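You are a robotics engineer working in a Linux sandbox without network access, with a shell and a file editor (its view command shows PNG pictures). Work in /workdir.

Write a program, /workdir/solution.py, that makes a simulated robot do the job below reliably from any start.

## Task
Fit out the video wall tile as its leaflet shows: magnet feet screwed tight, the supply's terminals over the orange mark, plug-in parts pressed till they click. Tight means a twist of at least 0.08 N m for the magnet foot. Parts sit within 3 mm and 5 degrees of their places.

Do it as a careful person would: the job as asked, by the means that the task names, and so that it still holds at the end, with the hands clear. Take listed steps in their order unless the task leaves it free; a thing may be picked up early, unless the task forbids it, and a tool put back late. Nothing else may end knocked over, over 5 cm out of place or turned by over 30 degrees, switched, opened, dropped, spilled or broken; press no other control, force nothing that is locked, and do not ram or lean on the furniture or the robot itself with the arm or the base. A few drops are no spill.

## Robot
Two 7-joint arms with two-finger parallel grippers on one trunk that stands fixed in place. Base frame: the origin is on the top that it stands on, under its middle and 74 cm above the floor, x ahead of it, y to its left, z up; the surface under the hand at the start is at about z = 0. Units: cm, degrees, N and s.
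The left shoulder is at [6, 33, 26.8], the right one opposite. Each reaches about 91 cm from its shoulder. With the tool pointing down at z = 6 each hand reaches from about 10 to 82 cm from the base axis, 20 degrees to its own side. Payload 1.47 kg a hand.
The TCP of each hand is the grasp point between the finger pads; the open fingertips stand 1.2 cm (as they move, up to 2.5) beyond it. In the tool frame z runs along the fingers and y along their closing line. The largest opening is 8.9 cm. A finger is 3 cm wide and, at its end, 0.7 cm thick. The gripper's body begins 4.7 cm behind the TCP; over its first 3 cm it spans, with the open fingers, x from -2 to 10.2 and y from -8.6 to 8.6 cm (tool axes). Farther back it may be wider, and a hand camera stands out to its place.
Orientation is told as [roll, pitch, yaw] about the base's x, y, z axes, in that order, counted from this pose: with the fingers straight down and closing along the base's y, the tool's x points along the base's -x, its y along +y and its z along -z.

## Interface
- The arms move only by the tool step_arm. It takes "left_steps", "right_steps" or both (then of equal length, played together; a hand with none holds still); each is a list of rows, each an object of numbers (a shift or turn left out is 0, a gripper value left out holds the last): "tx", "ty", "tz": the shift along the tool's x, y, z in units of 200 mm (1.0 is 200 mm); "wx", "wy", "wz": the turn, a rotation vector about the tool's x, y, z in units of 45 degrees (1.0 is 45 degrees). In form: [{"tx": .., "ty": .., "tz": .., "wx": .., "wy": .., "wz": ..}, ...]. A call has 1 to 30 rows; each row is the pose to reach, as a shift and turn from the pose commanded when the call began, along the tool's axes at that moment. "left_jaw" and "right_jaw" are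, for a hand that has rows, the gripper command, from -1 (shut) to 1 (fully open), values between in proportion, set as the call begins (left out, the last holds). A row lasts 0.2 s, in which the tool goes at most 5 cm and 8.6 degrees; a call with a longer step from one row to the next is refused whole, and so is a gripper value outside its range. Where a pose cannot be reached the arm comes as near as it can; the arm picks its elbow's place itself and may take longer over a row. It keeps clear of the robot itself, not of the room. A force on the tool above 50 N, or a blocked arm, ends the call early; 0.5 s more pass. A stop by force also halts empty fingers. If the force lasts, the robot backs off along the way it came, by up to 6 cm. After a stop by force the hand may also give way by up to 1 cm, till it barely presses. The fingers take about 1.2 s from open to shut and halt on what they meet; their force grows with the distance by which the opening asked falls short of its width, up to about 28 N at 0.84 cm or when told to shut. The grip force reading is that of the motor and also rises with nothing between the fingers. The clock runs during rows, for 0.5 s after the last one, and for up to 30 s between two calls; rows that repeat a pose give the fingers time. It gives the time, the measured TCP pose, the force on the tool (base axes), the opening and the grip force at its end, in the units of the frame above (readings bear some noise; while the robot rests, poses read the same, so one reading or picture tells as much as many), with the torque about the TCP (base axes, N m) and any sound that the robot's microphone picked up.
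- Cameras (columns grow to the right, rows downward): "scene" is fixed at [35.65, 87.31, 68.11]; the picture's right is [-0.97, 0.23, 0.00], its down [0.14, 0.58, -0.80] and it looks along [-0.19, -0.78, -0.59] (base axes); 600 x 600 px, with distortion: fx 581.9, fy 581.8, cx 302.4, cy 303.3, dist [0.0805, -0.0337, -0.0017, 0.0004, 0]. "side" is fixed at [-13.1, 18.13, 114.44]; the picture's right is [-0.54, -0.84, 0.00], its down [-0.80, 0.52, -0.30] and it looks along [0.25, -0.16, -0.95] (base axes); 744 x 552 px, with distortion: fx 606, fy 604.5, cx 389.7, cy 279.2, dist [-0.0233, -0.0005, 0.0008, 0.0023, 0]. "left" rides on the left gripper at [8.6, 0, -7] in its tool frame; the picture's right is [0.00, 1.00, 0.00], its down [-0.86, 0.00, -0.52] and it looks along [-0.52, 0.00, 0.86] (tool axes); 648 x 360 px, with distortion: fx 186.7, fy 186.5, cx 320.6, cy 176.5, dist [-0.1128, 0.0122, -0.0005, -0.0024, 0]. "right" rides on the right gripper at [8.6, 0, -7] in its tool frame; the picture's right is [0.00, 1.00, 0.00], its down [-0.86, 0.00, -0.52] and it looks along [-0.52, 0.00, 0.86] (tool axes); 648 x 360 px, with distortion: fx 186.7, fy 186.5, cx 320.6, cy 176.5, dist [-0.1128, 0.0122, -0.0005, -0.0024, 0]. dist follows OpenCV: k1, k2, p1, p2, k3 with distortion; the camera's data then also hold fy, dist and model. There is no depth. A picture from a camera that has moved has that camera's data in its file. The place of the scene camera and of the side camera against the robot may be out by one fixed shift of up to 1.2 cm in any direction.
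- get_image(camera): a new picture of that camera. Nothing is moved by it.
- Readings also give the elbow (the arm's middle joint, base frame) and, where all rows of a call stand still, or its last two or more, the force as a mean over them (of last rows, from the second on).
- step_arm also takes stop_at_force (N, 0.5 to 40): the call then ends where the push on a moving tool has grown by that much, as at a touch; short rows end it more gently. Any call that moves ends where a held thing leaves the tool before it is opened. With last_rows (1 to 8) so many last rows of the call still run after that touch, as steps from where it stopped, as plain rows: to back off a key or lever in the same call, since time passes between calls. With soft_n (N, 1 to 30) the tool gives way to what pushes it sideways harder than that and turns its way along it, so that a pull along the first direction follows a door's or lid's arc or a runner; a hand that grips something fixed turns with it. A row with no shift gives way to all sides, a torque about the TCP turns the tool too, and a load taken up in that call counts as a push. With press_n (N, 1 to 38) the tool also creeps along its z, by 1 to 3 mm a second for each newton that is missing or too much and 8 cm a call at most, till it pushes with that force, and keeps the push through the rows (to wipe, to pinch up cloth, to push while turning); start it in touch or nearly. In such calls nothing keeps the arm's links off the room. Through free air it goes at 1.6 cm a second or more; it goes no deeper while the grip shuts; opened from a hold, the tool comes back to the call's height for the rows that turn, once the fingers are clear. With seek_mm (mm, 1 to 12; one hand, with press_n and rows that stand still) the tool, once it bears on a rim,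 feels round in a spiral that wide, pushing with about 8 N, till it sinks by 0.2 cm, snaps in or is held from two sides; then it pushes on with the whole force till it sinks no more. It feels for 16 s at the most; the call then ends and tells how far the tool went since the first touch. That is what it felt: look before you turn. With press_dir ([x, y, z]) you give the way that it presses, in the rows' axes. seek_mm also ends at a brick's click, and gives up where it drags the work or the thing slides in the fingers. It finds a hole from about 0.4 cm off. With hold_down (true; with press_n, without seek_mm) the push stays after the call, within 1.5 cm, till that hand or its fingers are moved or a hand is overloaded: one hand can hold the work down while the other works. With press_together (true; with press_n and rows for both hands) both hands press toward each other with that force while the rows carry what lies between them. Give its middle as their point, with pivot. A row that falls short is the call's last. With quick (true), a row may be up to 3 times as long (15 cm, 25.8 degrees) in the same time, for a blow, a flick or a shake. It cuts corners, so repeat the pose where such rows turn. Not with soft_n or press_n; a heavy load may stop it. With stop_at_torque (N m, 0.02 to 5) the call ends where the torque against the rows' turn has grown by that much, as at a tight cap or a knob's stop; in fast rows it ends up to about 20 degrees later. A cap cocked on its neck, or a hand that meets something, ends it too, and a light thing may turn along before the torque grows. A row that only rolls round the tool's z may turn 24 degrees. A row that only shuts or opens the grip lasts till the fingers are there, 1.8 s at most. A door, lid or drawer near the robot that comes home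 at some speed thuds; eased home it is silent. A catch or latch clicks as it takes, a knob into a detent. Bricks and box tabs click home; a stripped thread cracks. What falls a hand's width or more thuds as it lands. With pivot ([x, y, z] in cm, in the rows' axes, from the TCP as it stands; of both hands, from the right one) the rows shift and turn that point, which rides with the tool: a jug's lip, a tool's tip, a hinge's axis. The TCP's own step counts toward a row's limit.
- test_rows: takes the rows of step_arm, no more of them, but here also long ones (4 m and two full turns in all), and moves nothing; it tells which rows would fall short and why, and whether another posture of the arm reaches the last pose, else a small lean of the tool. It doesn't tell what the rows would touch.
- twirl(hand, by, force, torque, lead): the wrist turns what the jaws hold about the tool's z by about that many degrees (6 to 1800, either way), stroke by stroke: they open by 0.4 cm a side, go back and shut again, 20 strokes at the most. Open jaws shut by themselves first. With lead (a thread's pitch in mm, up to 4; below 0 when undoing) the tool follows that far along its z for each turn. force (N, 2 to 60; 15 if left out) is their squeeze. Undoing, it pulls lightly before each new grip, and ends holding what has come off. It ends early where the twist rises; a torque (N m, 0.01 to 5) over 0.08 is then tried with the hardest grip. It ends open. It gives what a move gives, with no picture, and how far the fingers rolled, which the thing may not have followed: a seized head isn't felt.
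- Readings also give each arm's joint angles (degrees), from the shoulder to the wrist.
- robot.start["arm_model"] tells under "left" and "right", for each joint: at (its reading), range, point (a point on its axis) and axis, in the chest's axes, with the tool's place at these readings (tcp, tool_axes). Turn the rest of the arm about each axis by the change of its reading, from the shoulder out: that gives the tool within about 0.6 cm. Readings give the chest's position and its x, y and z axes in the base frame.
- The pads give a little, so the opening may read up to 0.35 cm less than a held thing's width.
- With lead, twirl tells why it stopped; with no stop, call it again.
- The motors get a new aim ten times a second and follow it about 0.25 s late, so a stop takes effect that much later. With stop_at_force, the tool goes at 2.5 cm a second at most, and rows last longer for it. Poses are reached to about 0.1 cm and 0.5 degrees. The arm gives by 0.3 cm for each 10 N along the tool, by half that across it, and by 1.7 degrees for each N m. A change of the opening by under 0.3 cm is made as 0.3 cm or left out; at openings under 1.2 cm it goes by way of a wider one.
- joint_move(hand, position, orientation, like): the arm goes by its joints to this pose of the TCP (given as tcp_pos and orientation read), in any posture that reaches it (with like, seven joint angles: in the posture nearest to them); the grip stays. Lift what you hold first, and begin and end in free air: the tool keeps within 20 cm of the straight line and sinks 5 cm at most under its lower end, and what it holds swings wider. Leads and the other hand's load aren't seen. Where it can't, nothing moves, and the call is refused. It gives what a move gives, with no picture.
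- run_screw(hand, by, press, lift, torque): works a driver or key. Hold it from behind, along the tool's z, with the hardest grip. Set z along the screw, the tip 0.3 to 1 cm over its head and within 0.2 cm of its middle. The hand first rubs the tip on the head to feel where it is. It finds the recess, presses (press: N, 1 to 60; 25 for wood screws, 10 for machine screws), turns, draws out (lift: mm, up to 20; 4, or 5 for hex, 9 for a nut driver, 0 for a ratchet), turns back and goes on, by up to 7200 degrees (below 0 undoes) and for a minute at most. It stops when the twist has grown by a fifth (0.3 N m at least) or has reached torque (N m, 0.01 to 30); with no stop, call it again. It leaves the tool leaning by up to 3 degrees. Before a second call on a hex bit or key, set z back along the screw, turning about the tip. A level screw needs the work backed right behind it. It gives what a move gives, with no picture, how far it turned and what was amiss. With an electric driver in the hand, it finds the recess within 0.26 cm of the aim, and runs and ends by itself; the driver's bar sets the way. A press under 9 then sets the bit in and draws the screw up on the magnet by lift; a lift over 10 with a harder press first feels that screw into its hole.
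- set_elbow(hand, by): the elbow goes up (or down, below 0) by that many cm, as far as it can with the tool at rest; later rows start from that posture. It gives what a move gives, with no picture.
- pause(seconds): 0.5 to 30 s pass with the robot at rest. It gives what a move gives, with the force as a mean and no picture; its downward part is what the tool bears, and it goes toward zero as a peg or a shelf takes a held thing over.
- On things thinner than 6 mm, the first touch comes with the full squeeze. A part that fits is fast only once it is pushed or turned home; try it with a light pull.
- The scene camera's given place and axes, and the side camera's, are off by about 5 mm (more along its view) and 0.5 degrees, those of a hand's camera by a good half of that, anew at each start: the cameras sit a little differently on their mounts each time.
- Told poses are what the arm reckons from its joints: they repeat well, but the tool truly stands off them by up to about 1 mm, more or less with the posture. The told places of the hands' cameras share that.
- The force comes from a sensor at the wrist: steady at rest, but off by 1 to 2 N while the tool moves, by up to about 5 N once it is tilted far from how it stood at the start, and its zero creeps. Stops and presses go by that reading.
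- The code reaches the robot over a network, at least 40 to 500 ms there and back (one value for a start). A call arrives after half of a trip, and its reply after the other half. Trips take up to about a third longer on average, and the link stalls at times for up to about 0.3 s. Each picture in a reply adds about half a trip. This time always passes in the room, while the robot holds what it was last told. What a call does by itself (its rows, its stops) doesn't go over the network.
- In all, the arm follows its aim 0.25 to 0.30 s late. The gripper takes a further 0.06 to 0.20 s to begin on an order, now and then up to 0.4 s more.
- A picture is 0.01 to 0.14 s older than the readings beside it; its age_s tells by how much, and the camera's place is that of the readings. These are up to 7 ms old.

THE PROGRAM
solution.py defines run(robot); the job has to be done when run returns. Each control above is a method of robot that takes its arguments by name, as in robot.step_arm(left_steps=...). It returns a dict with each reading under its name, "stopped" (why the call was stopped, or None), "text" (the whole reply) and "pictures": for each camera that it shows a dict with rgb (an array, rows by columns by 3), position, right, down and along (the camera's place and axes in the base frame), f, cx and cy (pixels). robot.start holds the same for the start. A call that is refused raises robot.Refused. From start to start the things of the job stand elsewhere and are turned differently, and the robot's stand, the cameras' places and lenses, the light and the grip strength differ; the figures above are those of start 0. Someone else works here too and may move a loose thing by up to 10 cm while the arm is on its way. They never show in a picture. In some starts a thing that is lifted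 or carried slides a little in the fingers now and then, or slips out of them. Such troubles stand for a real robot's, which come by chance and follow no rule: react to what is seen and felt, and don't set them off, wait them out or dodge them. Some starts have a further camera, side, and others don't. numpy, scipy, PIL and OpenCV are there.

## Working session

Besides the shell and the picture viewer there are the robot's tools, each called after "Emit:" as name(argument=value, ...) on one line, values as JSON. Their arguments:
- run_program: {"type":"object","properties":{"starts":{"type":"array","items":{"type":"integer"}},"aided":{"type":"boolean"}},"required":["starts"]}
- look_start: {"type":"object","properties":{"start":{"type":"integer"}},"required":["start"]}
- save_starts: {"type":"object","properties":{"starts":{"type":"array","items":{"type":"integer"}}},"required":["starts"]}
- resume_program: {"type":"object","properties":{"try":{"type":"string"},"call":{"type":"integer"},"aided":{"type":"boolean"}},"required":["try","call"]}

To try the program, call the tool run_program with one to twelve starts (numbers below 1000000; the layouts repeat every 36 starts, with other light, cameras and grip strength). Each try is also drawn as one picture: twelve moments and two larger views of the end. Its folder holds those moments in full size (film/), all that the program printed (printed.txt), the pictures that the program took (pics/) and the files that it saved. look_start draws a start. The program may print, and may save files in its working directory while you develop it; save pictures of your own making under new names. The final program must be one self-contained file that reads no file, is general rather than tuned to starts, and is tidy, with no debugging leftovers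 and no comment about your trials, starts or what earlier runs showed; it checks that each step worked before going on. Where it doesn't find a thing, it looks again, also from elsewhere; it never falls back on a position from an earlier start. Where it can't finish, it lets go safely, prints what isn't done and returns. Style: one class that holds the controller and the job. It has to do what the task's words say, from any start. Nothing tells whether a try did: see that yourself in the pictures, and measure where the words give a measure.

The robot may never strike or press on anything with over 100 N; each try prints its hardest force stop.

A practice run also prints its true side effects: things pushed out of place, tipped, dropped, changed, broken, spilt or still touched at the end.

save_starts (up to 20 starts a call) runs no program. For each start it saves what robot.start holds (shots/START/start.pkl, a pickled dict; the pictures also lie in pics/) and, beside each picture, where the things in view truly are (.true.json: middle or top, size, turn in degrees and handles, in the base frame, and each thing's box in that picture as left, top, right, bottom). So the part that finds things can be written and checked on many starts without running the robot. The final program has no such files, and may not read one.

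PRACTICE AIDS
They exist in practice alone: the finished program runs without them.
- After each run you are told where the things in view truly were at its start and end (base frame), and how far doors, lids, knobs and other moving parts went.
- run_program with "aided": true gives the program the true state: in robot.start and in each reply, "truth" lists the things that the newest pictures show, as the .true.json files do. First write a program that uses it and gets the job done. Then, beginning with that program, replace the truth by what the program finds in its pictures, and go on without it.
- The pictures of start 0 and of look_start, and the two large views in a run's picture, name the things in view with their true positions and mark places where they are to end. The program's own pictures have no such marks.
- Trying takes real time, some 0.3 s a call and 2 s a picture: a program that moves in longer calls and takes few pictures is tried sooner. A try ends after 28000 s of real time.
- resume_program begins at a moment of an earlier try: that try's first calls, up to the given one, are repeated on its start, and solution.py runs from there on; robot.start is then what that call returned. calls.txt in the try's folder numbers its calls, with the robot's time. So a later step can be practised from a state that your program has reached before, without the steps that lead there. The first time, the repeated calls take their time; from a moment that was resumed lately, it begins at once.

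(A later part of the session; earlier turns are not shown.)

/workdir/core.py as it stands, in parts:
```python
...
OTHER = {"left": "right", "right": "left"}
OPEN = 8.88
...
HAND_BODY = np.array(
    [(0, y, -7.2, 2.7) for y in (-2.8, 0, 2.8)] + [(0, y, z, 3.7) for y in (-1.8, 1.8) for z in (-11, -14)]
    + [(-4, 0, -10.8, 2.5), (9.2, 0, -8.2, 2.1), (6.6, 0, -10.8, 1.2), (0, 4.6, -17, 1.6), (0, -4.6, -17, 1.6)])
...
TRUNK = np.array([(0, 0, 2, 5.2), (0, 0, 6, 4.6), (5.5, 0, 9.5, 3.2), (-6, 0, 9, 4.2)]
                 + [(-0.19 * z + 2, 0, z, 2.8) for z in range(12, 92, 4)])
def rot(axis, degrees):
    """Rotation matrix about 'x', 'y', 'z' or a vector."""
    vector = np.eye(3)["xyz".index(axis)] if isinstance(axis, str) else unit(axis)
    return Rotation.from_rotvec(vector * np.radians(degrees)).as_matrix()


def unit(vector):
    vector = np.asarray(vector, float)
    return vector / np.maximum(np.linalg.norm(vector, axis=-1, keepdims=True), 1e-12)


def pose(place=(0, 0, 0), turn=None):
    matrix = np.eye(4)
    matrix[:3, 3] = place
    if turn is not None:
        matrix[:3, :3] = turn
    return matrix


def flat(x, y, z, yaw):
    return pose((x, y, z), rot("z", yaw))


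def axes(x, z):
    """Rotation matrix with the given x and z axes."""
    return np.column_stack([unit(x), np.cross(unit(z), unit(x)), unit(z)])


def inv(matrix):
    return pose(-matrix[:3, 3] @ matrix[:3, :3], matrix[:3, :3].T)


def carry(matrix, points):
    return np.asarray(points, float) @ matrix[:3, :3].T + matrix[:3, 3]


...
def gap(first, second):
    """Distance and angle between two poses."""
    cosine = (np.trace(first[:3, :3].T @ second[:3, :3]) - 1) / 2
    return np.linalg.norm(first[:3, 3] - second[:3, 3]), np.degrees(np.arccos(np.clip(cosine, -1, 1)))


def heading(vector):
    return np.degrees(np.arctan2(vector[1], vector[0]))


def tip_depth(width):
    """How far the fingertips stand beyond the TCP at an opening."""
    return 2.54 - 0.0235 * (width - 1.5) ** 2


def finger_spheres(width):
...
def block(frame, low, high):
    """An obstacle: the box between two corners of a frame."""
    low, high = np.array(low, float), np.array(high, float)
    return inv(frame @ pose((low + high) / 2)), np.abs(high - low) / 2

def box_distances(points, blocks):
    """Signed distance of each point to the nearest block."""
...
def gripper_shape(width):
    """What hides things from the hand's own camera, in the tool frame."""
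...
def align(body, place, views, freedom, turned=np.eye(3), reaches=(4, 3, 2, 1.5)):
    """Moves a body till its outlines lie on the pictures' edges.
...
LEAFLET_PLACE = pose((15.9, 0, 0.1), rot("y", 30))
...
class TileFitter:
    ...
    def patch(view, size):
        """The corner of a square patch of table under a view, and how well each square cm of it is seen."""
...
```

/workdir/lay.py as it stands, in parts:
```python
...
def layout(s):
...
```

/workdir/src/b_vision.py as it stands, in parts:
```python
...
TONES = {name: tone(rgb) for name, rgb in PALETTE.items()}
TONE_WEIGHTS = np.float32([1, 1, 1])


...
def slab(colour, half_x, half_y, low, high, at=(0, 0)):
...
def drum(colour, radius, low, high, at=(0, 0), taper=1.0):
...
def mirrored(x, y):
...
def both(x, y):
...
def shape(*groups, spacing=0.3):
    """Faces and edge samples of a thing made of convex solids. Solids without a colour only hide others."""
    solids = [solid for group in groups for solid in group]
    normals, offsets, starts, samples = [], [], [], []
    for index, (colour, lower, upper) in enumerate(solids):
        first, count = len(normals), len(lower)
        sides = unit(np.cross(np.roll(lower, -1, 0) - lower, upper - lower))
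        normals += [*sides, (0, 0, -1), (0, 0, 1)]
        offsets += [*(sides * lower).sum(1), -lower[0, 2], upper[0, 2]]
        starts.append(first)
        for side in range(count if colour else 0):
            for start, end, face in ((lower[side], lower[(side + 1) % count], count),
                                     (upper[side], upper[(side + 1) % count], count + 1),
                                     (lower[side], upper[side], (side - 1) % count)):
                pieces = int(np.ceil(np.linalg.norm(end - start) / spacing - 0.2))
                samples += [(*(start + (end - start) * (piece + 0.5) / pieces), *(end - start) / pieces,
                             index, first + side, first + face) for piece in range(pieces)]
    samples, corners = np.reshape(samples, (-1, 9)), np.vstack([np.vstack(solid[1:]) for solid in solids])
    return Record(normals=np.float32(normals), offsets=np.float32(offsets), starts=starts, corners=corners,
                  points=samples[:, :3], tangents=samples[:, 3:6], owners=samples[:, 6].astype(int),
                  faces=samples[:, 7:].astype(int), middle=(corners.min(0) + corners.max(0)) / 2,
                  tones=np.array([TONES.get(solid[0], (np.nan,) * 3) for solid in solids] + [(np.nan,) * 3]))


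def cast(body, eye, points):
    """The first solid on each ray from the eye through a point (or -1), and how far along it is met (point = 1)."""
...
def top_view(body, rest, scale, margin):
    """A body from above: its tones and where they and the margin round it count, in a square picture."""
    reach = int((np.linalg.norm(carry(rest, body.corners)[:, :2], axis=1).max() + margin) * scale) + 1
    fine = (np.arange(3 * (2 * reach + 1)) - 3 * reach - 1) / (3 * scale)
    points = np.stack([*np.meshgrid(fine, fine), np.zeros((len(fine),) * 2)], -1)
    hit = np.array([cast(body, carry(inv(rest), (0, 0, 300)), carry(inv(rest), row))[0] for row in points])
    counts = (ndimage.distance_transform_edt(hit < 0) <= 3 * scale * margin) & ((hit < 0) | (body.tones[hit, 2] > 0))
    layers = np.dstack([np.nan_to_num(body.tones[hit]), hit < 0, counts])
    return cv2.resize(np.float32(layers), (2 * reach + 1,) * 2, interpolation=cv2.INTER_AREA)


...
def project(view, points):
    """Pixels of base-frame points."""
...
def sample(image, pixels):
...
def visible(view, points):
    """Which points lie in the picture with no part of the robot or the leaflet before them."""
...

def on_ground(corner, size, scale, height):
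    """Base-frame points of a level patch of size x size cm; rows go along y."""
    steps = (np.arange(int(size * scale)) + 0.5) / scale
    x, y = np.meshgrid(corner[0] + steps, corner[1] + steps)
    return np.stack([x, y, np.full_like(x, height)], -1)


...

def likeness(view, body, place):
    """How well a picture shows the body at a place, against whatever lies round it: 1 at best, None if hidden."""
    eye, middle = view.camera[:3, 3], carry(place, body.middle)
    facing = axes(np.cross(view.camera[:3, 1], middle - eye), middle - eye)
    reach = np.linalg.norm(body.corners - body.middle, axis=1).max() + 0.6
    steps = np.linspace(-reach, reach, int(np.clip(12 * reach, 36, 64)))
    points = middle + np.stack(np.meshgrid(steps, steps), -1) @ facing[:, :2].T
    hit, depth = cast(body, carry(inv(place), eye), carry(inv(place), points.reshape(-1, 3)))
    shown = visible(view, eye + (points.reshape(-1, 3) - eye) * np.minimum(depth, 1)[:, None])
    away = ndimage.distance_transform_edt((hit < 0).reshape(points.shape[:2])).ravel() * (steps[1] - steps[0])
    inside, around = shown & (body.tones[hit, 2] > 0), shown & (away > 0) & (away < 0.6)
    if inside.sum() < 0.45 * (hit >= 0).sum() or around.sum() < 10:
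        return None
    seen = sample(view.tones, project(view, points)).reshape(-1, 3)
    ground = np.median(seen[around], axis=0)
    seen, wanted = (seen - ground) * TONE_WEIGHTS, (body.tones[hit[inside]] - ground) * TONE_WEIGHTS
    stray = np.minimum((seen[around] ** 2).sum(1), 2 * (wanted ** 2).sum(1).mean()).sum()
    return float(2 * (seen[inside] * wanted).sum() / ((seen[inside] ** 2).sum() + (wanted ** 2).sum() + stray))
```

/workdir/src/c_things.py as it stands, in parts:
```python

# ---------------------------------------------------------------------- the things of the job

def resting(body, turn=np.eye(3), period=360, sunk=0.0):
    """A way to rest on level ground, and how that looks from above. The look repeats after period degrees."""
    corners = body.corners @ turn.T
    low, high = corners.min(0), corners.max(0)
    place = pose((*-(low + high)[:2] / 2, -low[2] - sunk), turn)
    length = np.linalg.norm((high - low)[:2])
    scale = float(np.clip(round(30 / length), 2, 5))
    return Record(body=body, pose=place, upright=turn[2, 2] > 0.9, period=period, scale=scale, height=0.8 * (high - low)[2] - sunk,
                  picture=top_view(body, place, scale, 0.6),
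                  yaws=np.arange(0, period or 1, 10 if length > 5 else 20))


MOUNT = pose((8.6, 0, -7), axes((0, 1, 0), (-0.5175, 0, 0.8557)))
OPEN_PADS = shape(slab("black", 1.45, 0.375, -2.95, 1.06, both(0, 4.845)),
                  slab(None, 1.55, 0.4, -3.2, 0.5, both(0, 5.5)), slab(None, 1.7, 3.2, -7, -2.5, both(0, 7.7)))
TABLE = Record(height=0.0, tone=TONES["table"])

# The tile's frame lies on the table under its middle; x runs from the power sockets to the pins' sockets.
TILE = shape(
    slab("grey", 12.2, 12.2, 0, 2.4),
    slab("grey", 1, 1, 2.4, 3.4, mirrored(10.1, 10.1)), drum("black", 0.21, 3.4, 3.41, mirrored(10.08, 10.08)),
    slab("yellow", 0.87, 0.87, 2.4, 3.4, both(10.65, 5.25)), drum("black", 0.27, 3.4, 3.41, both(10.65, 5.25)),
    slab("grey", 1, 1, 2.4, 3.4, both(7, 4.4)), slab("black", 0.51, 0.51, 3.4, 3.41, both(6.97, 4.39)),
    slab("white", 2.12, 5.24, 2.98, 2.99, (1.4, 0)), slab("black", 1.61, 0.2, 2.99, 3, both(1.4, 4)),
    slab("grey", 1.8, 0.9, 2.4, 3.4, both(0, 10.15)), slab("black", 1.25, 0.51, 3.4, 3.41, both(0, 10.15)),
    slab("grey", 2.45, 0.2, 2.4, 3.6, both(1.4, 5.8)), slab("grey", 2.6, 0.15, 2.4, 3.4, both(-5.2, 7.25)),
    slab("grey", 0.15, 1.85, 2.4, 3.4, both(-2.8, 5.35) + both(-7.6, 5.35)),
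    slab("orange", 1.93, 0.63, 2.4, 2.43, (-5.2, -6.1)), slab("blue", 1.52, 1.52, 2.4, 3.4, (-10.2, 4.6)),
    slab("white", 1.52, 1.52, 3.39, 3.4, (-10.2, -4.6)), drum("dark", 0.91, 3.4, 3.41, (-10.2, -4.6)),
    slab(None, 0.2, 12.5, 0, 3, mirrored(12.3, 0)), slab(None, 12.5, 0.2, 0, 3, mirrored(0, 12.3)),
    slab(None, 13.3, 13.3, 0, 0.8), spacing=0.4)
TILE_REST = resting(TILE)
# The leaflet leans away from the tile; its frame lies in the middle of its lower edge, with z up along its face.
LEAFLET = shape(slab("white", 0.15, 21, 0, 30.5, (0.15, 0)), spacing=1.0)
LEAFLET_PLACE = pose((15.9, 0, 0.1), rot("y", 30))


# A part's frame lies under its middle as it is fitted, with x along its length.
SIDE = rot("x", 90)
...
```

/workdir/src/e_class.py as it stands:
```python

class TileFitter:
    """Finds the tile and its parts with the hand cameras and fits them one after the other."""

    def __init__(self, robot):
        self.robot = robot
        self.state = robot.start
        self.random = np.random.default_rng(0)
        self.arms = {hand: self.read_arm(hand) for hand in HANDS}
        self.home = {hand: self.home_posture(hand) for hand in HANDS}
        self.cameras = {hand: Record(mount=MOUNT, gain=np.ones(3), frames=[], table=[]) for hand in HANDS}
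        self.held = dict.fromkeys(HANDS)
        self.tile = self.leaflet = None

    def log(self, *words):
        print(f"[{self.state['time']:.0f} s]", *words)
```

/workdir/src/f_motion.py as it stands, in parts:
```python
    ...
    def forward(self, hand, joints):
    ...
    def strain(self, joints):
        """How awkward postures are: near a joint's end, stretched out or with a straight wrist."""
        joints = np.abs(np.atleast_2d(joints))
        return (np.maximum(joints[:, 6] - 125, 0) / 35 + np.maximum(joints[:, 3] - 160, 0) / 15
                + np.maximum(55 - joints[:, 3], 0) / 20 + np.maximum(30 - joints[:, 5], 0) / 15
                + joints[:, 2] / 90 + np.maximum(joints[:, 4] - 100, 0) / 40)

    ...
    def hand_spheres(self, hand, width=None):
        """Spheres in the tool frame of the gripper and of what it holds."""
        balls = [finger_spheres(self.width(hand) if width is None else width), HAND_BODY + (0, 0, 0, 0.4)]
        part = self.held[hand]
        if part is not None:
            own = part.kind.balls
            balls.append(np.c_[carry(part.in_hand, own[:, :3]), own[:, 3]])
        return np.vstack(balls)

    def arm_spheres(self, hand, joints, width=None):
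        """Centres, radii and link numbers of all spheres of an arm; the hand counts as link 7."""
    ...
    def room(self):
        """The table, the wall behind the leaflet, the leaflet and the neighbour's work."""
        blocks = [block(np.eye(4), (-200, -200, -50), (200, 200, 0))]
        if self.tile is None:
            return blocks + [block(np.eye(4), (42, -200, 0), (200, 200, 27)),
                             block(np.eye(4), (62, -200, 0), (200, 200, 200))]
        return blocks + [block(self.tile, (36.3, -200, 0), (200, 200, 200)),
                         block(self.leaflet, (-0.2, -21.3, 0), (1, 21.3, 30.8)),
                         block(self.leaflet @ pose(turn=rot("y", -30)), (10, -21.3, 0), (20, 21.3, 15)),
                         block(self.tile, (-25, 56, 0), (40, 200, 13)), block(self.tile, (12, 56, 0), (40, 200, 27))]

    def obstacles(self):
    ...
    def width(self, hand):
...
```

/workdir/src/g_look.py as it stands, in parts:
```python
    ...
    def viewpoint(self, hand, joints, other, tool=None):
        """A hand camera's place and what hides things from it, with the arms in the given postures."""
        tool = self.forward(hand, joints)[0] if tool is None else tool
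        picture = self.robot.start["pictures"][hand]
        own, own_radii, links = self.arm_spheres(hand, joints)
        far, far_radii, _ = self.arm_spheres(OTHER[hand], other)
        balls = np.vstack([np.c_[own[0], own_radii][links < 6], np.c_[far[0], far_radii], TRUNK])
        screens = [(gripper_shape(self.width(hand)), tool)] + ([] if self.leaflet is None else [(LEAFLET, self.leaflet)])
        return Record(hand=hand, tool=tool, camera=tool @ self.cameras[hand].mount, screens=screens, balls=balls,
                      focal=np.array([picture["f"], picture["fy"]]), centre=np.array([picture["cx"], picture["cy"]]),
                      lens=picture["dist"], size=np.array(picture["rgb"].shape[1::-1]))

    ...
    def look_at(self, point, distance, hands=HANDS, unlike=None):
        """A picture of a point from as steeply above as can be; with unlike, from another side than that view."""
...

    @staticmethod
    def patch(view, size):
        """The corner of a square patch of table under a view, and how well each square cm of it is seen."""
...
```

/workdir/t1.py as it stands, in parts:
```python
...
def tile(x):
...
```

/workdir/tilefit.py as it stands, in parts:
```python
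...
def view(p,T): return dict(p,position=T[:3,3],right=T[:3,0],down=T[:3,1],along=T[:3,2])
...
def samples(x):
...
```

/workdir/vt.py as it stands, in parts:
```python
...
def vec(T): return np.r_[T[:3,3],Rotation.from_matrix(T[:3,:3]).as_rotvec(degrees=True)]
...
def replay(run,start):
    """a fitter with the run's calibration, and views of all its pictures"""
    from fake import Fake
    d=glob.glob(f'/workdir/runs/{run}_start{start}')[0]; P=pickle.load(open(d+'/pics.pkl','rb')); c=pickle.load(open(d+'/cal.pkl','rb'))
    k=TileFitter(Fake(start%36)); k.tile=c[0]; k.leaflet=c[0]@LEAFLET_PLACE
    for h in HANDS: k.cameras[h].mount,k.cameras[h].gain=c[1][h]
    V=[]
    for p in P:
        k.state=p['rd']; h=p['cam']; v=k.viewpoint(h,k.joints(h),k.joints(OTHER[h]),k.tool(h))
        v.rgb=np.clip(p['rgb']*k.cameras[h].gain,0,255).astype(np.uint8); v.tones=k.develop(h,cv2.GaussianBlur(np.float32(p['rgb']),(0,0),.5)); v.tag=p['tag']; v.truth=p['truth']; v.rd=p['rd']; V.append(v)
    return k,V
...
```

View /workdir/v/a.png

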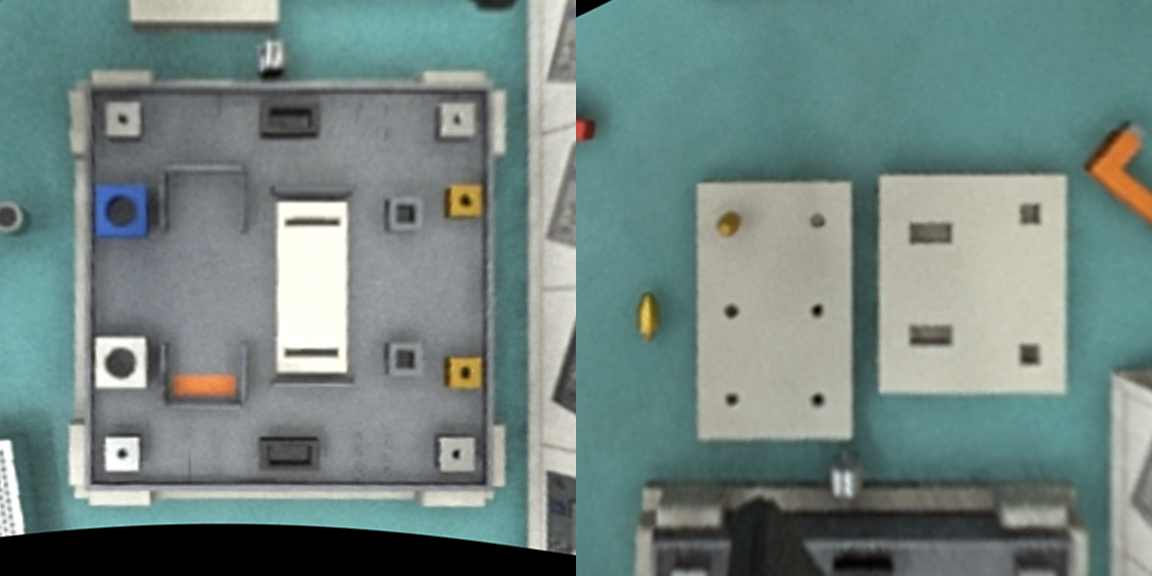

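```bash
cd /workdir && python3 - <<'E'
import re
p='src/b_vision.py'; s=open(p).read()
s=s.replace('''TONE_WEIGHTS = np.float32([1, 1, 1])
''','''LEVEL = 1.2
''')
s=s.replace('''faces=samples[:, 7:].astype(int), middle=(corners.min(0) + corners.max(0)) / 2,
''','''faces=samples[:, 7:].astype(int), middle=(corners.min(0) + corners.max(0)) / 2,
                  radius=np.linalg.norm(np.ptp(corners, axis=0)) / 2,
                  boxes=[(lower.min(0), upper.max(0)) for _, lower, upper in solids if upper[0, 2] > lower[0, 2] + 0.05],
''')
s=s.replace('''    """A body from above: its tones and where they and the margin round it count, in a square picture."""''','''    """A body from above, in a square picture: its tones, where it lies, and where it or a margin round it lies."""''')
s=s.replace("layers = np.dstack([np.nan_to_num(body.tones[hit]), hit < 0, counts])","layers = np.dstack([np.nan_to_num(body.tones[hit]), body.tones[hit, 2] > 0, counts])")
a=s.index('def on_ground('); b=s.index('def likeness(')
s=s[:a]+'''def scan(view, known, centre, size):
    """A level square of a picture: how it differs from what the table and the known things alone would show."""
    eye, corner = view.camera[:3, 3], np.array(centre[:2]) - size / 2
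    steps = (np.arange(5 * size) + 0.5) / 5
    points = np.stack([*np.meshgrid(corner[0] + steps, corner[1] + steps), np.full((5 * size,) * 2, LEVEL)], -1)
    coarse = points[2::5, 2::5].reshape(-1, 3)
    distance = np.linalg.norm(coarse - eye, axis=1)
    sharp = ((eye[2] - LEVEL) / distance) ** 2 * np.minimum(eye[2] / distance, 0.9) > 0.25
    shown = cv2.resize(np.float32(sharp & visible(view, coarse)).reshape(size, size), (5 * size,) * 2)
    expected, depth = np.tile(TONES["table"], shown.shape + (1,)), np.full(shown.shape, np.inf)
    for thing in known:
        near = np.linalg.norm(np.cross(unit(points - eye), middle(thing) - eye), axis=2) < thing.body.radius
        rows, columns = np.nonzero(near & (shown > 0))
        hit, met = cast(thing.body, carry(inv(thing.place), eye), carry(inv(thing.place), points[rows, columns]))
        front = (met < depth[rows, columns]) & (thing.body.tones[hit, 2] > 0)
        rows, columns = rows[front], columns[front]
        expected[rows, columns], depth[rows, columns] = thing.body.tones[hit[front]], met[front]
    expected = cv2.GaussianBlur(expected, (0, 0), 0.8)
    return Record(view=view, corner=corner, size=size, expected=expected,
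                  surface=np.maximum(eye[2] + (LEVEL - eye[2]) * depth, 0),
                  change=(sample(view.tones, project(view, points)) - expected) * np.float32(shown > 0.7)[..., None])


def search(patch, rest, least):
    """Places in a scan that look like a thing at rest, each with a score and with how much of the scan it explains."""
    eye, pad = patch.view.camera[:3, 3], len(rest.picture) // 2
    change, expected = (cv2.copyMakeBorder(
        cv2.resize(layer, (patch.size * rest.scale,) * 2, interpolation=cv2.INTER_AREA), *[pad] * 4, border)
        for layer, border in ((patch.change, cv2.BORDER_CONSTANT), (patch.expected, cv2.BORDER_REPLICATE)))
    mixed, behind = np.dstack([change, -(change * expected).sum(-1)]), np.dstack([expected, (expected ** 2).sum(-1)])
    energy, zoom = (change ** 2).sum(-1), (eye[2] - LEVEL) / (eye[2] - rest.height)
    scores, gains = [], []
    for yaw in rest.yaws:
        layers = cv2.warpAffine(rest.picture, cv2.getRotationMatrix2D((pad, pad), -yaw, zoom), rest.picture.shape[:2])
        overlap = cv2.matchTemplate(mixed, layers[..., :4].copy(), cv2.TM_CCORR)
        own = (layers[..., :3] ** 2).sum() + cv2.matchTemplate(
            behind, layers[..., :4] * layers[..., 3:4] * np.float32([-2, -2, -2, 1]), cv2.TM_CCORR)
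        noise = 0.004 * layers[..., 4].sum()
        scores.append(2 * overlap / (cv2.matchTemplate(energy, layers[..., 4].copy(), cv2.TM_CCORR) + own + noise))
        gains.append((2 * overlap - own) / rest.scale ** 2)
    best, finds = np.max(scores, axis=0), []
    for row, column in np.argwhere((best == ndimage.maximum_filter(best, pad)) & (best > least)):
        turn = np.argmax([score[row, column] for score in scores])
        ground = patch.surface[row * 5 // rest.scale, column * 5 // rest.scale]
        point = np.r_[patch.corner + (np.array([column, row]) + 0.5) / rest.scale, LEVEL]
        point += (eye - point) * (ground + rest.height - LEVEL) / (eye[2] - LEVEL)
        finds.append(Record(kind=rest.kind, rest=rest, body=rest.body, view=patch.view, score=best[row, column],
                            gain=gains[turn][row, column], place=flat(*point[:2], ground, rest.yaws[turn]) @ rest.pose))
    return sorted(finds, key=lambda find: -find.score)


def middle(thing):
    return carry(thing.place, thing.body.middle)


def blocks_of(things):
    return [block(thing.place, *box) for thing in things for box in thing.body.boxes]


'''+s[b:]
s=s.replace('''    eye, middle = view.camera[:3, 3], carry(place, body.middle)
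    facing = axes(np.cross(view.camera[:3, 1], middle - eye), middle - eye)
    reach = np.linalg.norm(body.corners - body.middle, axis=1).max() + 0.6
''','''    eye, centre = view.camera[:3, 3], carry(place, body.middle)
    facing = axes(np.cross(view.camera[:3, 1], centre - eye), centre - eye)
    reach = body.radius + 0.5
''').replace("points = middle + np.stack(np.meshgrid(steps, steps), -1)","points = centre + np.stack(np.meshgrid(steps, steps), -1)")
s=s.replace("seen, wanted = (seen - ground) * TONE_WEIGHTS, (body.tones[hit[inside]] - ground) * TONE_WEIGHTS","seen, wanted = seen - ground, body.tones[hit[inside]] - ground")
open(p,'w').write(s)

open('src/c_things.py','w').write('''

# ---------------------------------------------------------------------- the things of the job

def resting(body, turn=np.eye(3), period=360):
    """A way to rest on level ground, and how that looks from above. The look repeats after period degrees."""
    corners = body.corners @ turn.T
    low, high = corners.min(0), corners.max(0)
    place = pose((*-(low + high)[:2] / 2, -low[2]), turn)
    length = np.linalg.norm((high - low)[:2])
    scale = int(np.clip(round(30 / length), 2, 5))
    return Record(body=body, pose=place, period=period, scale=scale, height=0.8 * (high - low)[2], kind=None,
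                  picture=top_view(body, place, scale, 0.6), yaws=np.arange(0, period or 1, 10 if length > 5 else 20))


def grasps(use, width, tips, along=(0, 0, -1), closing=(0, 1, 0)):
    """Tool poses in a part's frame, with the camera to either side.

    The fingertips stand at one of the points tips, and the fingers point along a direction. use says what the
    grasp is good for: to fit the part, to give it to the other hand, or only to move it.
    """
    turn = axes(np.cross(closing, along), along)
    return [Record(use=use, width=width, pose=pose(tip, turn @ rot("z", flip)) @ pose((0, 0, -tip_depth(width))))
            for tip in np.reshape(tips, (-1, 3)) for flip in (0, 180)]


def leaning(upright):
    """Grasps that reach under an overhang: the hand leans, and a corner of the fingertips stays as deep."""
    return [Record(use="move", width=grasp.width, pose=grasp.pose @ pose((-0.4 * np.sign(lean), 0, tip_depth(grasp.width)))
                   @ pose((0, 0, 0), rot("y", lean)) @ pose((1.5 * np.sign(lean), 0, -tip_depth(grasp.width))))
            for grasp in upright for lean in (-35, -18, 18, 35)]


def kind(name, rests, seats=(), holds=(), screwed=False):
    """A kind of thing. The first rest is the one in which it is fitted; seats are in the tile's frame."""
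    body, period = rests[0].body, rests[0].period
    low, high = body.corners.min(0), body.corners.max(0)
    radius = np.linalg.norm((high - low)[1:]) / 2
    made = Record(name=name, rests=rests, body=body, seats=[flat(*seat) for seat in seats], screwed=screwed,
                  grasps=list(holds) + leaning([grasp for grasp in holds if grasp.use == "move"]),
                  turns=np.array([flat(0, 0, 0, yaw) for yaw in range(0, 360, period or 15)]),
                  balls=np.array([(x, 0, body.middle[2], radius) for x in np.linspace(low[0] + 0.8, high[0] - 0.8, 5)]))
    for rest in rests:
        rest.kind = made
    return made


MOUNT = pose((8.6, 0, -7), axes((0, 1, 0), (-0.5175, 0, 0.8557)))
OPEN_PADS = shape(slab("black", 1.45, 0.375, -2.95, 1.06, both(0, 4.845)),
                  slab(None, 1.55, 0.4, -3.2, 0.5, both(0, 5.5)), slab(None, 1.7, 3.2, -7, -2.5, both(0, 7.7)))

# The tile's frame lies on the table under its middle; x runs from the power sockets to the pins' sockets.
TILE = shape(
    slab("grey", 12.2, 12.2, 0, 2.4),
    slab("grey", 1, 1, 2.4, 3.4, mirrored(10.1, 10.1)), drum("black", 0.21, 3.4, 3.41, mirrored(10.08, 10.08)),
    slab("yellow", 0.87, 0.87, 2.4, 3.4, both(10.65, 5.25)), drum("black", 0.27, 3.4, 3.41, both(10.65, 5.25)),
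    slab("grey", 1, 1, 2.4, 3.4, both(7, 4.4)), slab("black", 0.51, 0.51, 3.4, 3.41, both(6.97, 4.39)),
    slab("white", 2.12, 5.24, 2.98, 2.99, (1.4, 0)), slab("black", 1.61, 0.2, 2.99, 3, both(1.4, 4)),
    slab("grey", 1.8, 0.9, 2.4, 3.4, both(0, 10.15)), slab("black", 1.25, 0.51, 3.4, 3.41, both(0, 10.15)),
    slab("grey", 2.45, 0.2, 2.4, 3.6, both(1.4, 5.8)), slab("grey", 2.6, 0.15, 2.4, 3.4, both(-5.2, 7.25)),
    slab("grey", 0.15, 1.85, 2.4, 3.4, both(-2.8, 5.35) + both(-7.6, 5.35)),
    slab("orange", 1.93, 0.63, 2.4, 2.43, (-5.2, -6.1)), slab("blue", 1.52, 1.52, 2.4, 3.4, (-10.2, 4.6)),
    slab("white", 1.52, 1.52, 3.39, 3.4, (-10.2, -4.6)), drum("dark", 0.91, 3.4, 3.41, (-10.2, -4.6)),
    slab(None, 0.2, 12.5, 0, 3, mirrored(12.3, 0)), slab(None, 12.5, 0.2, 0, 3, mirrored(0, 12.3)),
    slab(None, 13.3, 13.3, 0, 0.8), spacing=0.4)
TILE_REST = resting(TILE)
FIXTURE = shape(slab("silver", 13.3, 13.3, 0, 0.8), slab("grey", 0.2, 12.5, 0, 3, mirrored(12.3, 0)),
                slab("grey", 12.5, 0.2, 0, 3, mirrored(0, 12.3)), slab("silver", 0.45, 1.95, 0, 2.8, mirrored(13, 10.5)),
                slab("silver", 1.95, 0.45, 0, 2.8, mirrored(10.5, 13)), spacing=9)
# The leaflet leans away from the tile; its frame lies in the middle of its lower edge, with z up along its face.
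LEAFLET = shape(slab("white", 0.15, 21, 0, 30.5, (0.15, 0)), spacing=1.0)
LEAFLET_STAND = shape(slab("silver", 9.6, 21, 0, 0.2, (9.7, 0)), spacing=9)
LEAFLET_LEAN = pose((0, 0, 0.1), rot("y", 30))
HOLDERS = (
    kind("magnet holder", [resting(shape(slab("white", 4.87, 8.08, 0, 1.3), spacing=0.5), period=180)]),
    kind("lock holder", [resting(shape(slab("white", 5.85, 6.85, 0, 1.3), spacing=0.5), period=180)]))

# A part's frame lies under its middle as it is fitted, with x along its length.
SIDE, X, Z, FROM_SIDE = rot("x", 90), (1, 0, 0), (0, 0, 1), (0, -1, 0)
FOOT = shape(drum("dark", 0.2, 0, 0.7), drum("steel", 0.98, 0.7, 2.28), drum("silver", 0.98, 2.28, 2.29),
             drum("dark", 0.68, 2.29, 2.3))
LYING_FOOT = shape(drum("dark", 0.2, 0, 0.7), drum("silver", 0.98, 0.7, 2.29), drum("black", 0.68, 2.29, 2.3))
BOARD = shape(slab("green", 5.4, 2.3, 0.6, 0.8), slab("dark", 3.3, 1.74, 0.8, 1.3),
              slab("black", 2.44, 0.17, 1.3, 1.31, both(0, 1.19)), slab("silver", 0.7, 1.74, 0.8, 1.7, mirrored(4.55, 0)),
              slab(None, 0.15, 1.5, 0, 0.6, mirrored(4, 0)))
CARD = shape(slab("blue", 3.4, 1.8, 0.52, 0.7), slab("silver", 1.55, 1.5, 0.7, 1.53),
             slab("dark", 0.53, 0.66, 0.7, 0.8, mirrored(2.48, 0)), slab(None, 2.3, 0.12, 0, 0.52, both(0, 1.19)))
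COVER = shape(slab("yellow", 6.45, 2.9, 0, 3))
SUPPLY = shape(slab("steel", 7, 2.2, 0, 2.44), slab("silver", 7, 2.2, 2.44, 2.45),
               slab("orange", 0.72, 2.05, 2.45, 2.9, (6.28, 0)))
INLET, OUTLET = (shape(drum(colour, 0.85, 0, 0.8), drum(colour, 1.3, 0.8, 2.78), drum("dark", 0.9, 2.78, 2.79),
                       drum(colour, 0.5, 2.79, 2.8)) for colour in ("blue", "white"))
LOCK = shape(slab("red", 2.65, 0.8, 0.8, 2.08), slab("silver", 1.22, 0.48, 0, 0.8))
PIN = shape(drum("gold", 0.27, 0, 0.8), drum("gold", 0.62, 0.8, 2.1), drum("gold", 0.62, 2.1, 2.9, taper=0.42))
HANDLE = shape(slab("orange", 5.05, 0.7, 2.85, 4.17), slab("orange", 0.62, 0.68, 0.8, 2.85, mirrored(4.43, 0)),
               slab("silver", 0.48, 0.48, 0, 0.8, mirrored(4.4, 0)))


def from_above(width, height, slide=0.0):
    """The grasps of an upright part: in its middle or a little to either end."""
    return (grasps("fit", width, [(x, 0, height) for x in sorted({0, slide, -slide})])
            + grasps("move", width, (0, 0, height)))


# The parts in the leaflet's order.
PARTS = (
    kind("magnet foot", [resting(FOOT, period=0), resting(LYING_FOOT, SIDE)],
         [(*place, 2.7, 0) for place in mirrored(10.08, 10.08)],
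         from_above(1.96, 0.95) + grasps("fit", 1.96, (0, 0, 1.4)) + grasps("give", 1.96, (0, -0.7, -0.3), FROM_SIDE, X)
         + grasps("move", 1.96, [(0, -0.7, 1.5), (0, -0.7, 1.9)], FROM_SIDE, X), screwed=True),
    kind("hub board", [resting(BOARD, period=180)], [(1.4, 0, 2.4, 90)], from_above(4.6, 0.25, 1.5)),
    kind("receiving card", [resting(CARD, period=180)], [(1.4, 0, 3.2, 90)], from_above(3.0, 0.82)),
    kind("hub cover", [resting(COVER, period=180)], [(1.4, 0, 2.4, 90)], from_above(5.8, 1.3, 1.5)),
    kind("power supply", [resting(SUPPLY)], [(-5.2, 0, 2.4, -90)], from_above(4.4, 1.5, 1.2)),
    kind("power inlet", [resting(INLET, period=0)], [(-10.2, 4.6, 2.6, 0)], from_above(2.6, 1.2)),
    kind("power outlet", [resting(OUTLET, period=0)], [(-10.2, -4.6, 2.6, 0)], from_above(2.6, 1.2)),
    kind("side lock", [resting(LOCK, period=180), resting(LOCK, SIDE)], [(0, side * 10.15, 2.6, 0) for side in (-1, 1)],
         from_above(1.6, 1.0) + grasps("give", 5.3, [(0, -0.55, 0.5), (0, -0.55, 1.4)], FROM_SIDE, X)
         + grasps("move", 5.3, (0, -0.55, 1.4), FROM_SIDE, X) + grasps("move", 2.08, (0, -0.55, 1.04), FROM_SIDE, Z)),
    kind("locating pin", [resting(PIN, period=0), resting(PIN, SIDE)], [(10.65, side * 5.25, 2.6, 0) for side in (-1, 1)],
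         from_above(1.24, 1.0) + grasps("give", 0.54, (0, -0.42, -0.87), FROM_SIDE, X)
         + grasps("move", 1.24, (0, -0.42, 1.45), FROM_SIDE, X)),
    kind("carrying handle", [resting(HANDLE, period=180), resting(HANDLE, SIDE)], [(6.97, 0, 2.6, 90)],
         from_above(1.4, 2.7) + grasps("give", 1.24, [(x, -0.48, 1.1) for x in (-4.43, 4.43)], FROM_SIDE, X)
         + grasps("move", 1.32, [(x, -0.48, 3.51) for x in (-2, 0, 2)], FROM_SIDE, Z)
         + grasps("move", 1.24, [(x, -0.48, 1.1) for x in (-4.43, 4.43)], FROM_SIDE, X)))
''')
E
```

```text
(no output)
```

```bash
cd /workdir && python3 - <<'E'
p='src/g_look.py'; s=open(p).read()
a=s.index('    @staticmethod\n    def patch'); s=s[:a]
s=s.replace('''        screens = [(gripper_shape(self.width(hand)), tool)] + ([] if self.leaflet is None else [(LEAFLET, self.leaflet)])
''','''        screens = [(gripper_shape(self.width(hand)), tool),
                   (gripper_shape(self.width(OTHER[hand])), self.forward(OTHER[hand], other)[0])]
        if self.leaflet is not None:
            screens.append((LEAFLET, self.leaflet @ LEAFLET_LEAN))
''').replace('''        balls = np.vstack([np.c_[own[0], own_radii][links < 6], np.c_[far[0], far_radii], TRUNK])
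''','''        beyond_fingers = (far_links < 7) | (far_radii > 2.2)
        balls = np.vstack([np.c_[own[0], own_radii][links < 6], np.c_[far[0], far_radii][beyond_fingers], TRUNK])
''').replace('''own, own_radii, links = self.arm_spheres(hand, joints)
        far, far_radii, _ = self.arm_spheres(OTHER[hand], other)''','''own, own_radii, links = self.arm_spheres(hand, joints, OPEN)
        far, far_radii, far_links = self.arm_spheres(OTHER[hand], other, OPEN)''')
open(p,'w').write(s.rstrip()+'\n')
open('src/h_find.py','w').write('''
    # ------------------------------------------------------------------ finding things

    def find_tile(self):
        """Finds the tile from high up, then measures it and the leaflet from near."""
        for spot in ((32, -15), (32, -40), (32, 10), (32, -65), (32, 35), (50, -15), (15, -15)):
            view = self.look_at((*spot, 0), 44)
            for find in search(scan(view, [], spot, 90), TILE_REST, 0.45)[:2] if view else []:
                near = self.look_at(carry(find.place, (-4, 0, 2)), 30) or view
                place, support = align(TILE, find.place, [near], (1, 1, 0, 0, 0, 6), reaches=(8, 6, 4, 3, 2, 1.5))
                if support > 0.45:
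                    face, support = align(LEAFLET, place @ pose((15.9, 0, 0)) @ LEAFLET_LEAN, [near, view],
                                          (1.5, 1.5, 0, 0, 0, 2), reaches=(12, 8, 5, 3, 2))
                    self.tile, self.leaflet = place, face @ inv(LEAFLET_LEAN)
                    return
        raise Setback("the tile is not to be found")

    def fixed_things(self):
        return [Record(body=TILE, place=self.tile), Record(body=FIXTURE, place=self.tile),
                Record(body=LEAFLET_STAND, place=self.leaflet)] + self.fitted

    def detect(self, looks, size, kinds, known):
        """The things of some kinds in squares of some views. What explains most of a picture is believed first."""
        finds, believed = [], []
        for view, centre in looks:
            patch = scan(view, known, centre, size)
            finds += [find for made in kinds for rest in made.rests for find in search(patch, rest, 0.42)[:6]]
        for find in sorted(finds, key=lambda find: -find.gain):
            ray = middle(find) + np.outer(np.arange(-2, 3, 0.4), unit(find.view.camera[:3, 3] - middle(find)))
            if box_distances(ray, blocks_of(believed)).min() > 0.3:
                find.place = align(find.body, find.place, [find.view], (0.4, 0.4, 0, 0, 0, 8), reaches=(3, 2, 1.5))[0]
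                find.score = (find.score + (likeness(find.view, find.body, find.place) or 0)) / 2
                if find.score > 0.48:
                    believed.append(find)
        return believed

    def survey(self, spots):
        """Looks at spots given in the tile's frame and notes all that lies about."""
        points = [carry(self.tile, (*spot, 0)) for spot in spots]
        looks = [(view, point) for point in points for view in [self.look_at(point, 30)] if view]
        self.holders = self.detect(looks, 50, HOLDERS, self.fixed_things())
        self.loose = self.detect(looks, 50, PARTS, self.fixed_things() + self.holders)

    def examine(self, thing):
        """Finds a part anew in two near views, and how it rests. None if it is not there or not what it seemed."""
        first = self.look_at(middle(thing), 19)
        if first is None:
            return None
        finds = self.detect([(first, middle(thing))], 32, PARTS, self.fixed_things() + self.holders)
        finds = [find for find in finds if np.linalg.norm((middle(find) - middle(thing))[:2]) < 11]
        self.loose = finds + [old for old in self.loose if old is not thing
                              and box_distances(middle(old), blocks_of(finds)) > 0.7]
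        finds = [find for find in finds if find.kind is thing.kind]
        if not finds:
            return None
        part = min(finds, key=lambda find: np.linalg.norm(middle(find) - middle(thing)))
        second = self.look_at(middle(part), 17, [first.hand], first) or self.look_at(middle(part), 17, unlike=first)
        return part if self.measure(part, [first, second or first]) else None

    def measure(self, part, views):
        """Tries each way that a part may rest against two views, and keeps the one that fits best."""
        def looks_right(body, place):
            return np.mean([likeness(view, body, place) or 0 for view in views])

        sight = views[0].camera[:3, 3] - middle(part)
        lowest = carry(part.place, part.body.corners)[:, 2].min()
        shifts = [pose(sight * (height - lowest) / sight[2]) for height in np.arange(0, lowest + 2.5, 0.3)]
        stand = max(shifts, key=lambda shift: likeness(views[1], part.body, shift @ part.place) or 0)
        stand = stand @ part.place @ inv(part.rest.pose)
        trials = []
        for rest in part.kind.rests:
            for yaw in range(0, rest.period or 1, 90 if rest is part.rest or part.rest.period else 30):
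                place, support = align(rest.body, stand @ flat(0, 0, 0, yaw) @ rest.pose, views,
                                       (0.4, 0.4, 0.3, 0, 0, 12 if rest.period else 0), reaches=(5, 3, 2, 1.5))
                trials.append((looks_right(rest.body, place) + support, rest, place))
        level_fit, part.rest, part.place = max(trials, key=lambda trial: trial[0])
        part.body = part.rest.body
        spin = 0 if len(part.kind.turns) > 2 else 10
        tilted, support = align(part.body, part.place, views, (0.2, 0.2, 0.2, 10, 10, spin), part.place[:3, :3])
        if gap(tilted, part.place)[1] > 6 and looks_right(part.body, tilted) + support > level_fit + 0.03:
            part.place = tilted
        elif (lowest := carry(part.place, part.body.corners)[:, 2].min()) < 0.25:
            part.place = pose((0, 0, -lowest)) @ part.place
        self.note("measured", part.kind.name, part.kind.rests.index(part.rest), middle(part), [round(t[0], 2) for t in trials], gap(tilted, part.place)[1], looks_right(part.body, tilted) + support)
        return level_fit > 1.0
''')
p='src/e_class.py'; s=open(p).read()
s=s.replace('''

class TileFitter:''','''

class Setback(Exception):
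    """A step did not work."""


class TileFitter:''').replace('''        self.tile = self.leaflet = None
''','''        self.tile = self.leaflet = None
        self.holders, self.loose, self.fitted = [], [], []
        self.refused, self.sounds = [], ""
''')
s=s.rstrip()+'\n\n    def note(self, *words):\n        pass\n\n'
open(p,'w').write(s)
p='src/f_motion.py'; s=open(p).read()
s=s.replace('''        """Spheres in the tool frame of the gripper and of what it holds."""
        balls = [finger_spheres(self.width(hand) if width is None else width), HAND_BODY + (0, 0, 0, 0.4)]
        part = self.held[hand]
        if part is not None:
''','''        """Spheres in the tool frame of the gripper at an opening, or else of it as it is and of what it holds."""
        balls = [finger_spheres(self.width(hand) if width is None else width), HAND_BODY + (0, 0, 0, 0.4)]
        part = self.held[hand]
        if part is not None and width is None:
''')
s=s.replace('''        """The table, the wall behind the leaflet, the leaflet and the neighbour's work."""
        blocks = [block(np.eye(4), (-200, -200, -50), (200, 200, 0))]
        if self.tile is None:
            return blocks + [block(np.eye(4), (42, -200, 0), (200, 200, 27)),
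                             block(np.eye(4), (62, -200, 0), (200, 200, 200))]
        return blocks + [block(self.tile, (36.3, -200, 0), (200, 200, 200)),
                         block(self.leaflet, (-0.2, -21.3, 0), (1, 21.3, 30.8)),
                         block(self.leaflet @ pose(turn=rot("y", -30)), (10, -21.3, 0), (20, 21.3, 15)),
                         block(self.tile, (-25, 56, 0), (40, 200, 13)), block(self.tile, (12, 56, 0), (40, 200, 27))]
''','''        """The wall behind the leaflet, the leaflet and the neighbour's work."""
        if self.tile is None:
            return [block(np.eye(4), (42, -200, 0), (200, 200, 27)), block(np.eye(4), (62, -200, 0), (200, 200, 200))]
        return [block(self.tile, (36.3, -200, 0), (200, 200, 200)),
                block(self.leaflet @ LEAFLET_LEAN, (-0.2, -21.3, 0), (1, 21.3, 30.8)),
                block(self.leaflet, (10, -21.3, 0), (20, 21.3, 15)), block(self.tile, (-25, 47, 0), (25, 200, 3.5)),
                block(self.tile, (-25, 56, 0), (40, 200, 13)), block(self.tile, (12, 56, 0), (40, 200, 27))]
''')
s=s.replace('''+ joints[:, 2] / 90 + np.maximum(joints[:, 4] - 100, 0) / 40)''','''+ joints[:, 2] / 90 + np.maximum(joints[:, 4] - 100, 0) / 40 + folded)''').replace('''        joints = np.abs(np.atleast_2d(joints))
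''','''        folded = np.maximum(-50 - np.atleast_2d(joints)[:, 1], 0) / 8
        joints = np.abs(np.atleast_2d(joints))
''')
open(p,'w').write(s)
p='vt.py'; s=open(p).read()
s=s.replace("k.leaflet=c[0]@LEAFLET_PLACE","k.leaflet=c[0]@pose((15.9,0,0))")
open(p,'w').write(s)
E
cat > t8.py <<'E'
from vt import *
from lay import layout
SP=[(u,v) for v,us in((-36,(-25,-2,21)),(-12,(-25,)),(12,(-25,)),(36,(-25,-2,21))) for u in us]
for n in (9,24,23,29):
    k,V=replay('013',n); L=layout(n); t0=time.time()
    k.leaflet=None
    f=search(scan(V[0],[],(32,-15),90),TILE_REST,.45); print('tile',[(x.place[:2,3],round(x.score,2),heading(x.place[:3,0])) for x in f],k.tile[:2,3])
    for v in V[:2]: v.screens=v.screens[:2]
    face,sup=align(LEAFLET,k.tile@pose((15.9,0,0))@LEAFLET_LEAN,V[:2],(1.5,1.5,0,0,0,2),reaches=(12,8,5,3,2)); k.leaflet=face@inv(LEAFLET_LEAN); print('leaflet',vec(inv(k.tile)@k.leaflet),sup)
    W=[v for v in V if v.tag=='survey']; P=[carry(k.tile,(*s,0)) for s in SP]
    looks=[(v,min(P,key=lambda p:np.linalg.norm(project(v,p[None])[0]-(320,110)))) for v in W]
    k.holders=k.detect(looks,50,HOLDERS,k.fixed_things()); t1=time.time()
    k.loose=k.detect(looks,50,PARTS,k.fixed_things()+k.holders)
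    print(n,len(W),'time',round(t1-t0,1),round(time.time()-t1,1)); used=[]
    for f in k.holders+k.loose:
        m=middle(f); t=min(L,key=lambda t:np.linalg.norm(m[:2]-t['centre'][:2])); d=np.linalg.norm(m[:2]-t['centre'][:2])
        ok=d<1.2 and t['name']==f.kind.name
        if ok: used.append(t)
        if not ok or f.score<.72 or (t['tilt']>45)!=(f.rest is not f.kind.rests[0]): print('  ','ok ' if ok else 'BAD',f.kind.name,f.kind.rests.index(f.rest),'score %.2f gain %.2f'%(f.score,f.gain),carry(inv(k.tile),m).round(1),t['name'] if d<3 else '',t['tilt'] if d<3 else '',round(d,1))
    print('   missed',[(t['name'],carry(inv(k.tile),t['centre']).round(1)) for t in L if t not in used])
E
python3 t8.py
```

```text
tile [(array([ 31.67, -34.03]), np.float32(0.88), np.float64(0.0)), (array([69.63,  2.01]), np.float32(0.52), np.float64(-130.0)), (array([30.23, 18.35]), np.float32(0.49), np.float64(9.999999999999998))] [ 31.42 -34.19]
leaflet [16.22  0.09  0.    0.    0.    0.03] 0.741470117492131
9 8 time 4.9 60.1
   BAD magnet holder 0 score 0.95 gain 36.39 [-6.8 26.6  0.6]   9.8
   BAD magnet holder 0 score 0.72 gain 23.03 [-45.5  -4.8   0.6]   26.4
   BAD magnet holder 0 score 0.59 gain 16.47 [-45.4 -40.9   0.6]   27.8
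   BAD magnet holder 0 score 0.65 gain 9.91 [ 42.4 -19.    0.6]   20.1
   BAD magnet holder 0 score 0.56 gain -0.55 [-27.2 -24.3   0.6]   3.2
   BAD magnet holder 0 score 0.60 gain -12.34 [-27.7   1.3   0.6]   12.5
   BAD hub cover 0 score 0.72 gain 111.01 [-4.9 50.5  1.5]   10.7
   BAD side lock 0 score 0.76 gain 22.18 [-1.4 53.3  1. ]   12.1
   BAD side lock 0 score 0.78 gain 20.51 [-9.1 48.6  1. ]   8.1
   BAD side lock 0 score 0.77 gain 20.36 [-7.1 46.8  1. ]   6.7Traceback (most recent call last):
  File "/workdir/t8.py", line 19, in <module>
    if not ok or f.score<.72 or (t['tilt']>45)!=(f.rest is not f.kind.rests[0]): print('  ','ok ' if ok else 'BAD',f.kind.name,f.kind.rests.index(f.rest),'score %.2f gain %.2f'%(f.score,f.gain),carry(inv(k.tile),m).round(1),t['name'] if d<3 else '',t['tilt'] if d<3 else '',round(d,1))
                                                                                                                               ~~~~~~~~~~~~~~~~~~^^^^^^^^
ValueError: The truth value of an array with more than one element is ambiguous. Use a.any() or a.all()
```

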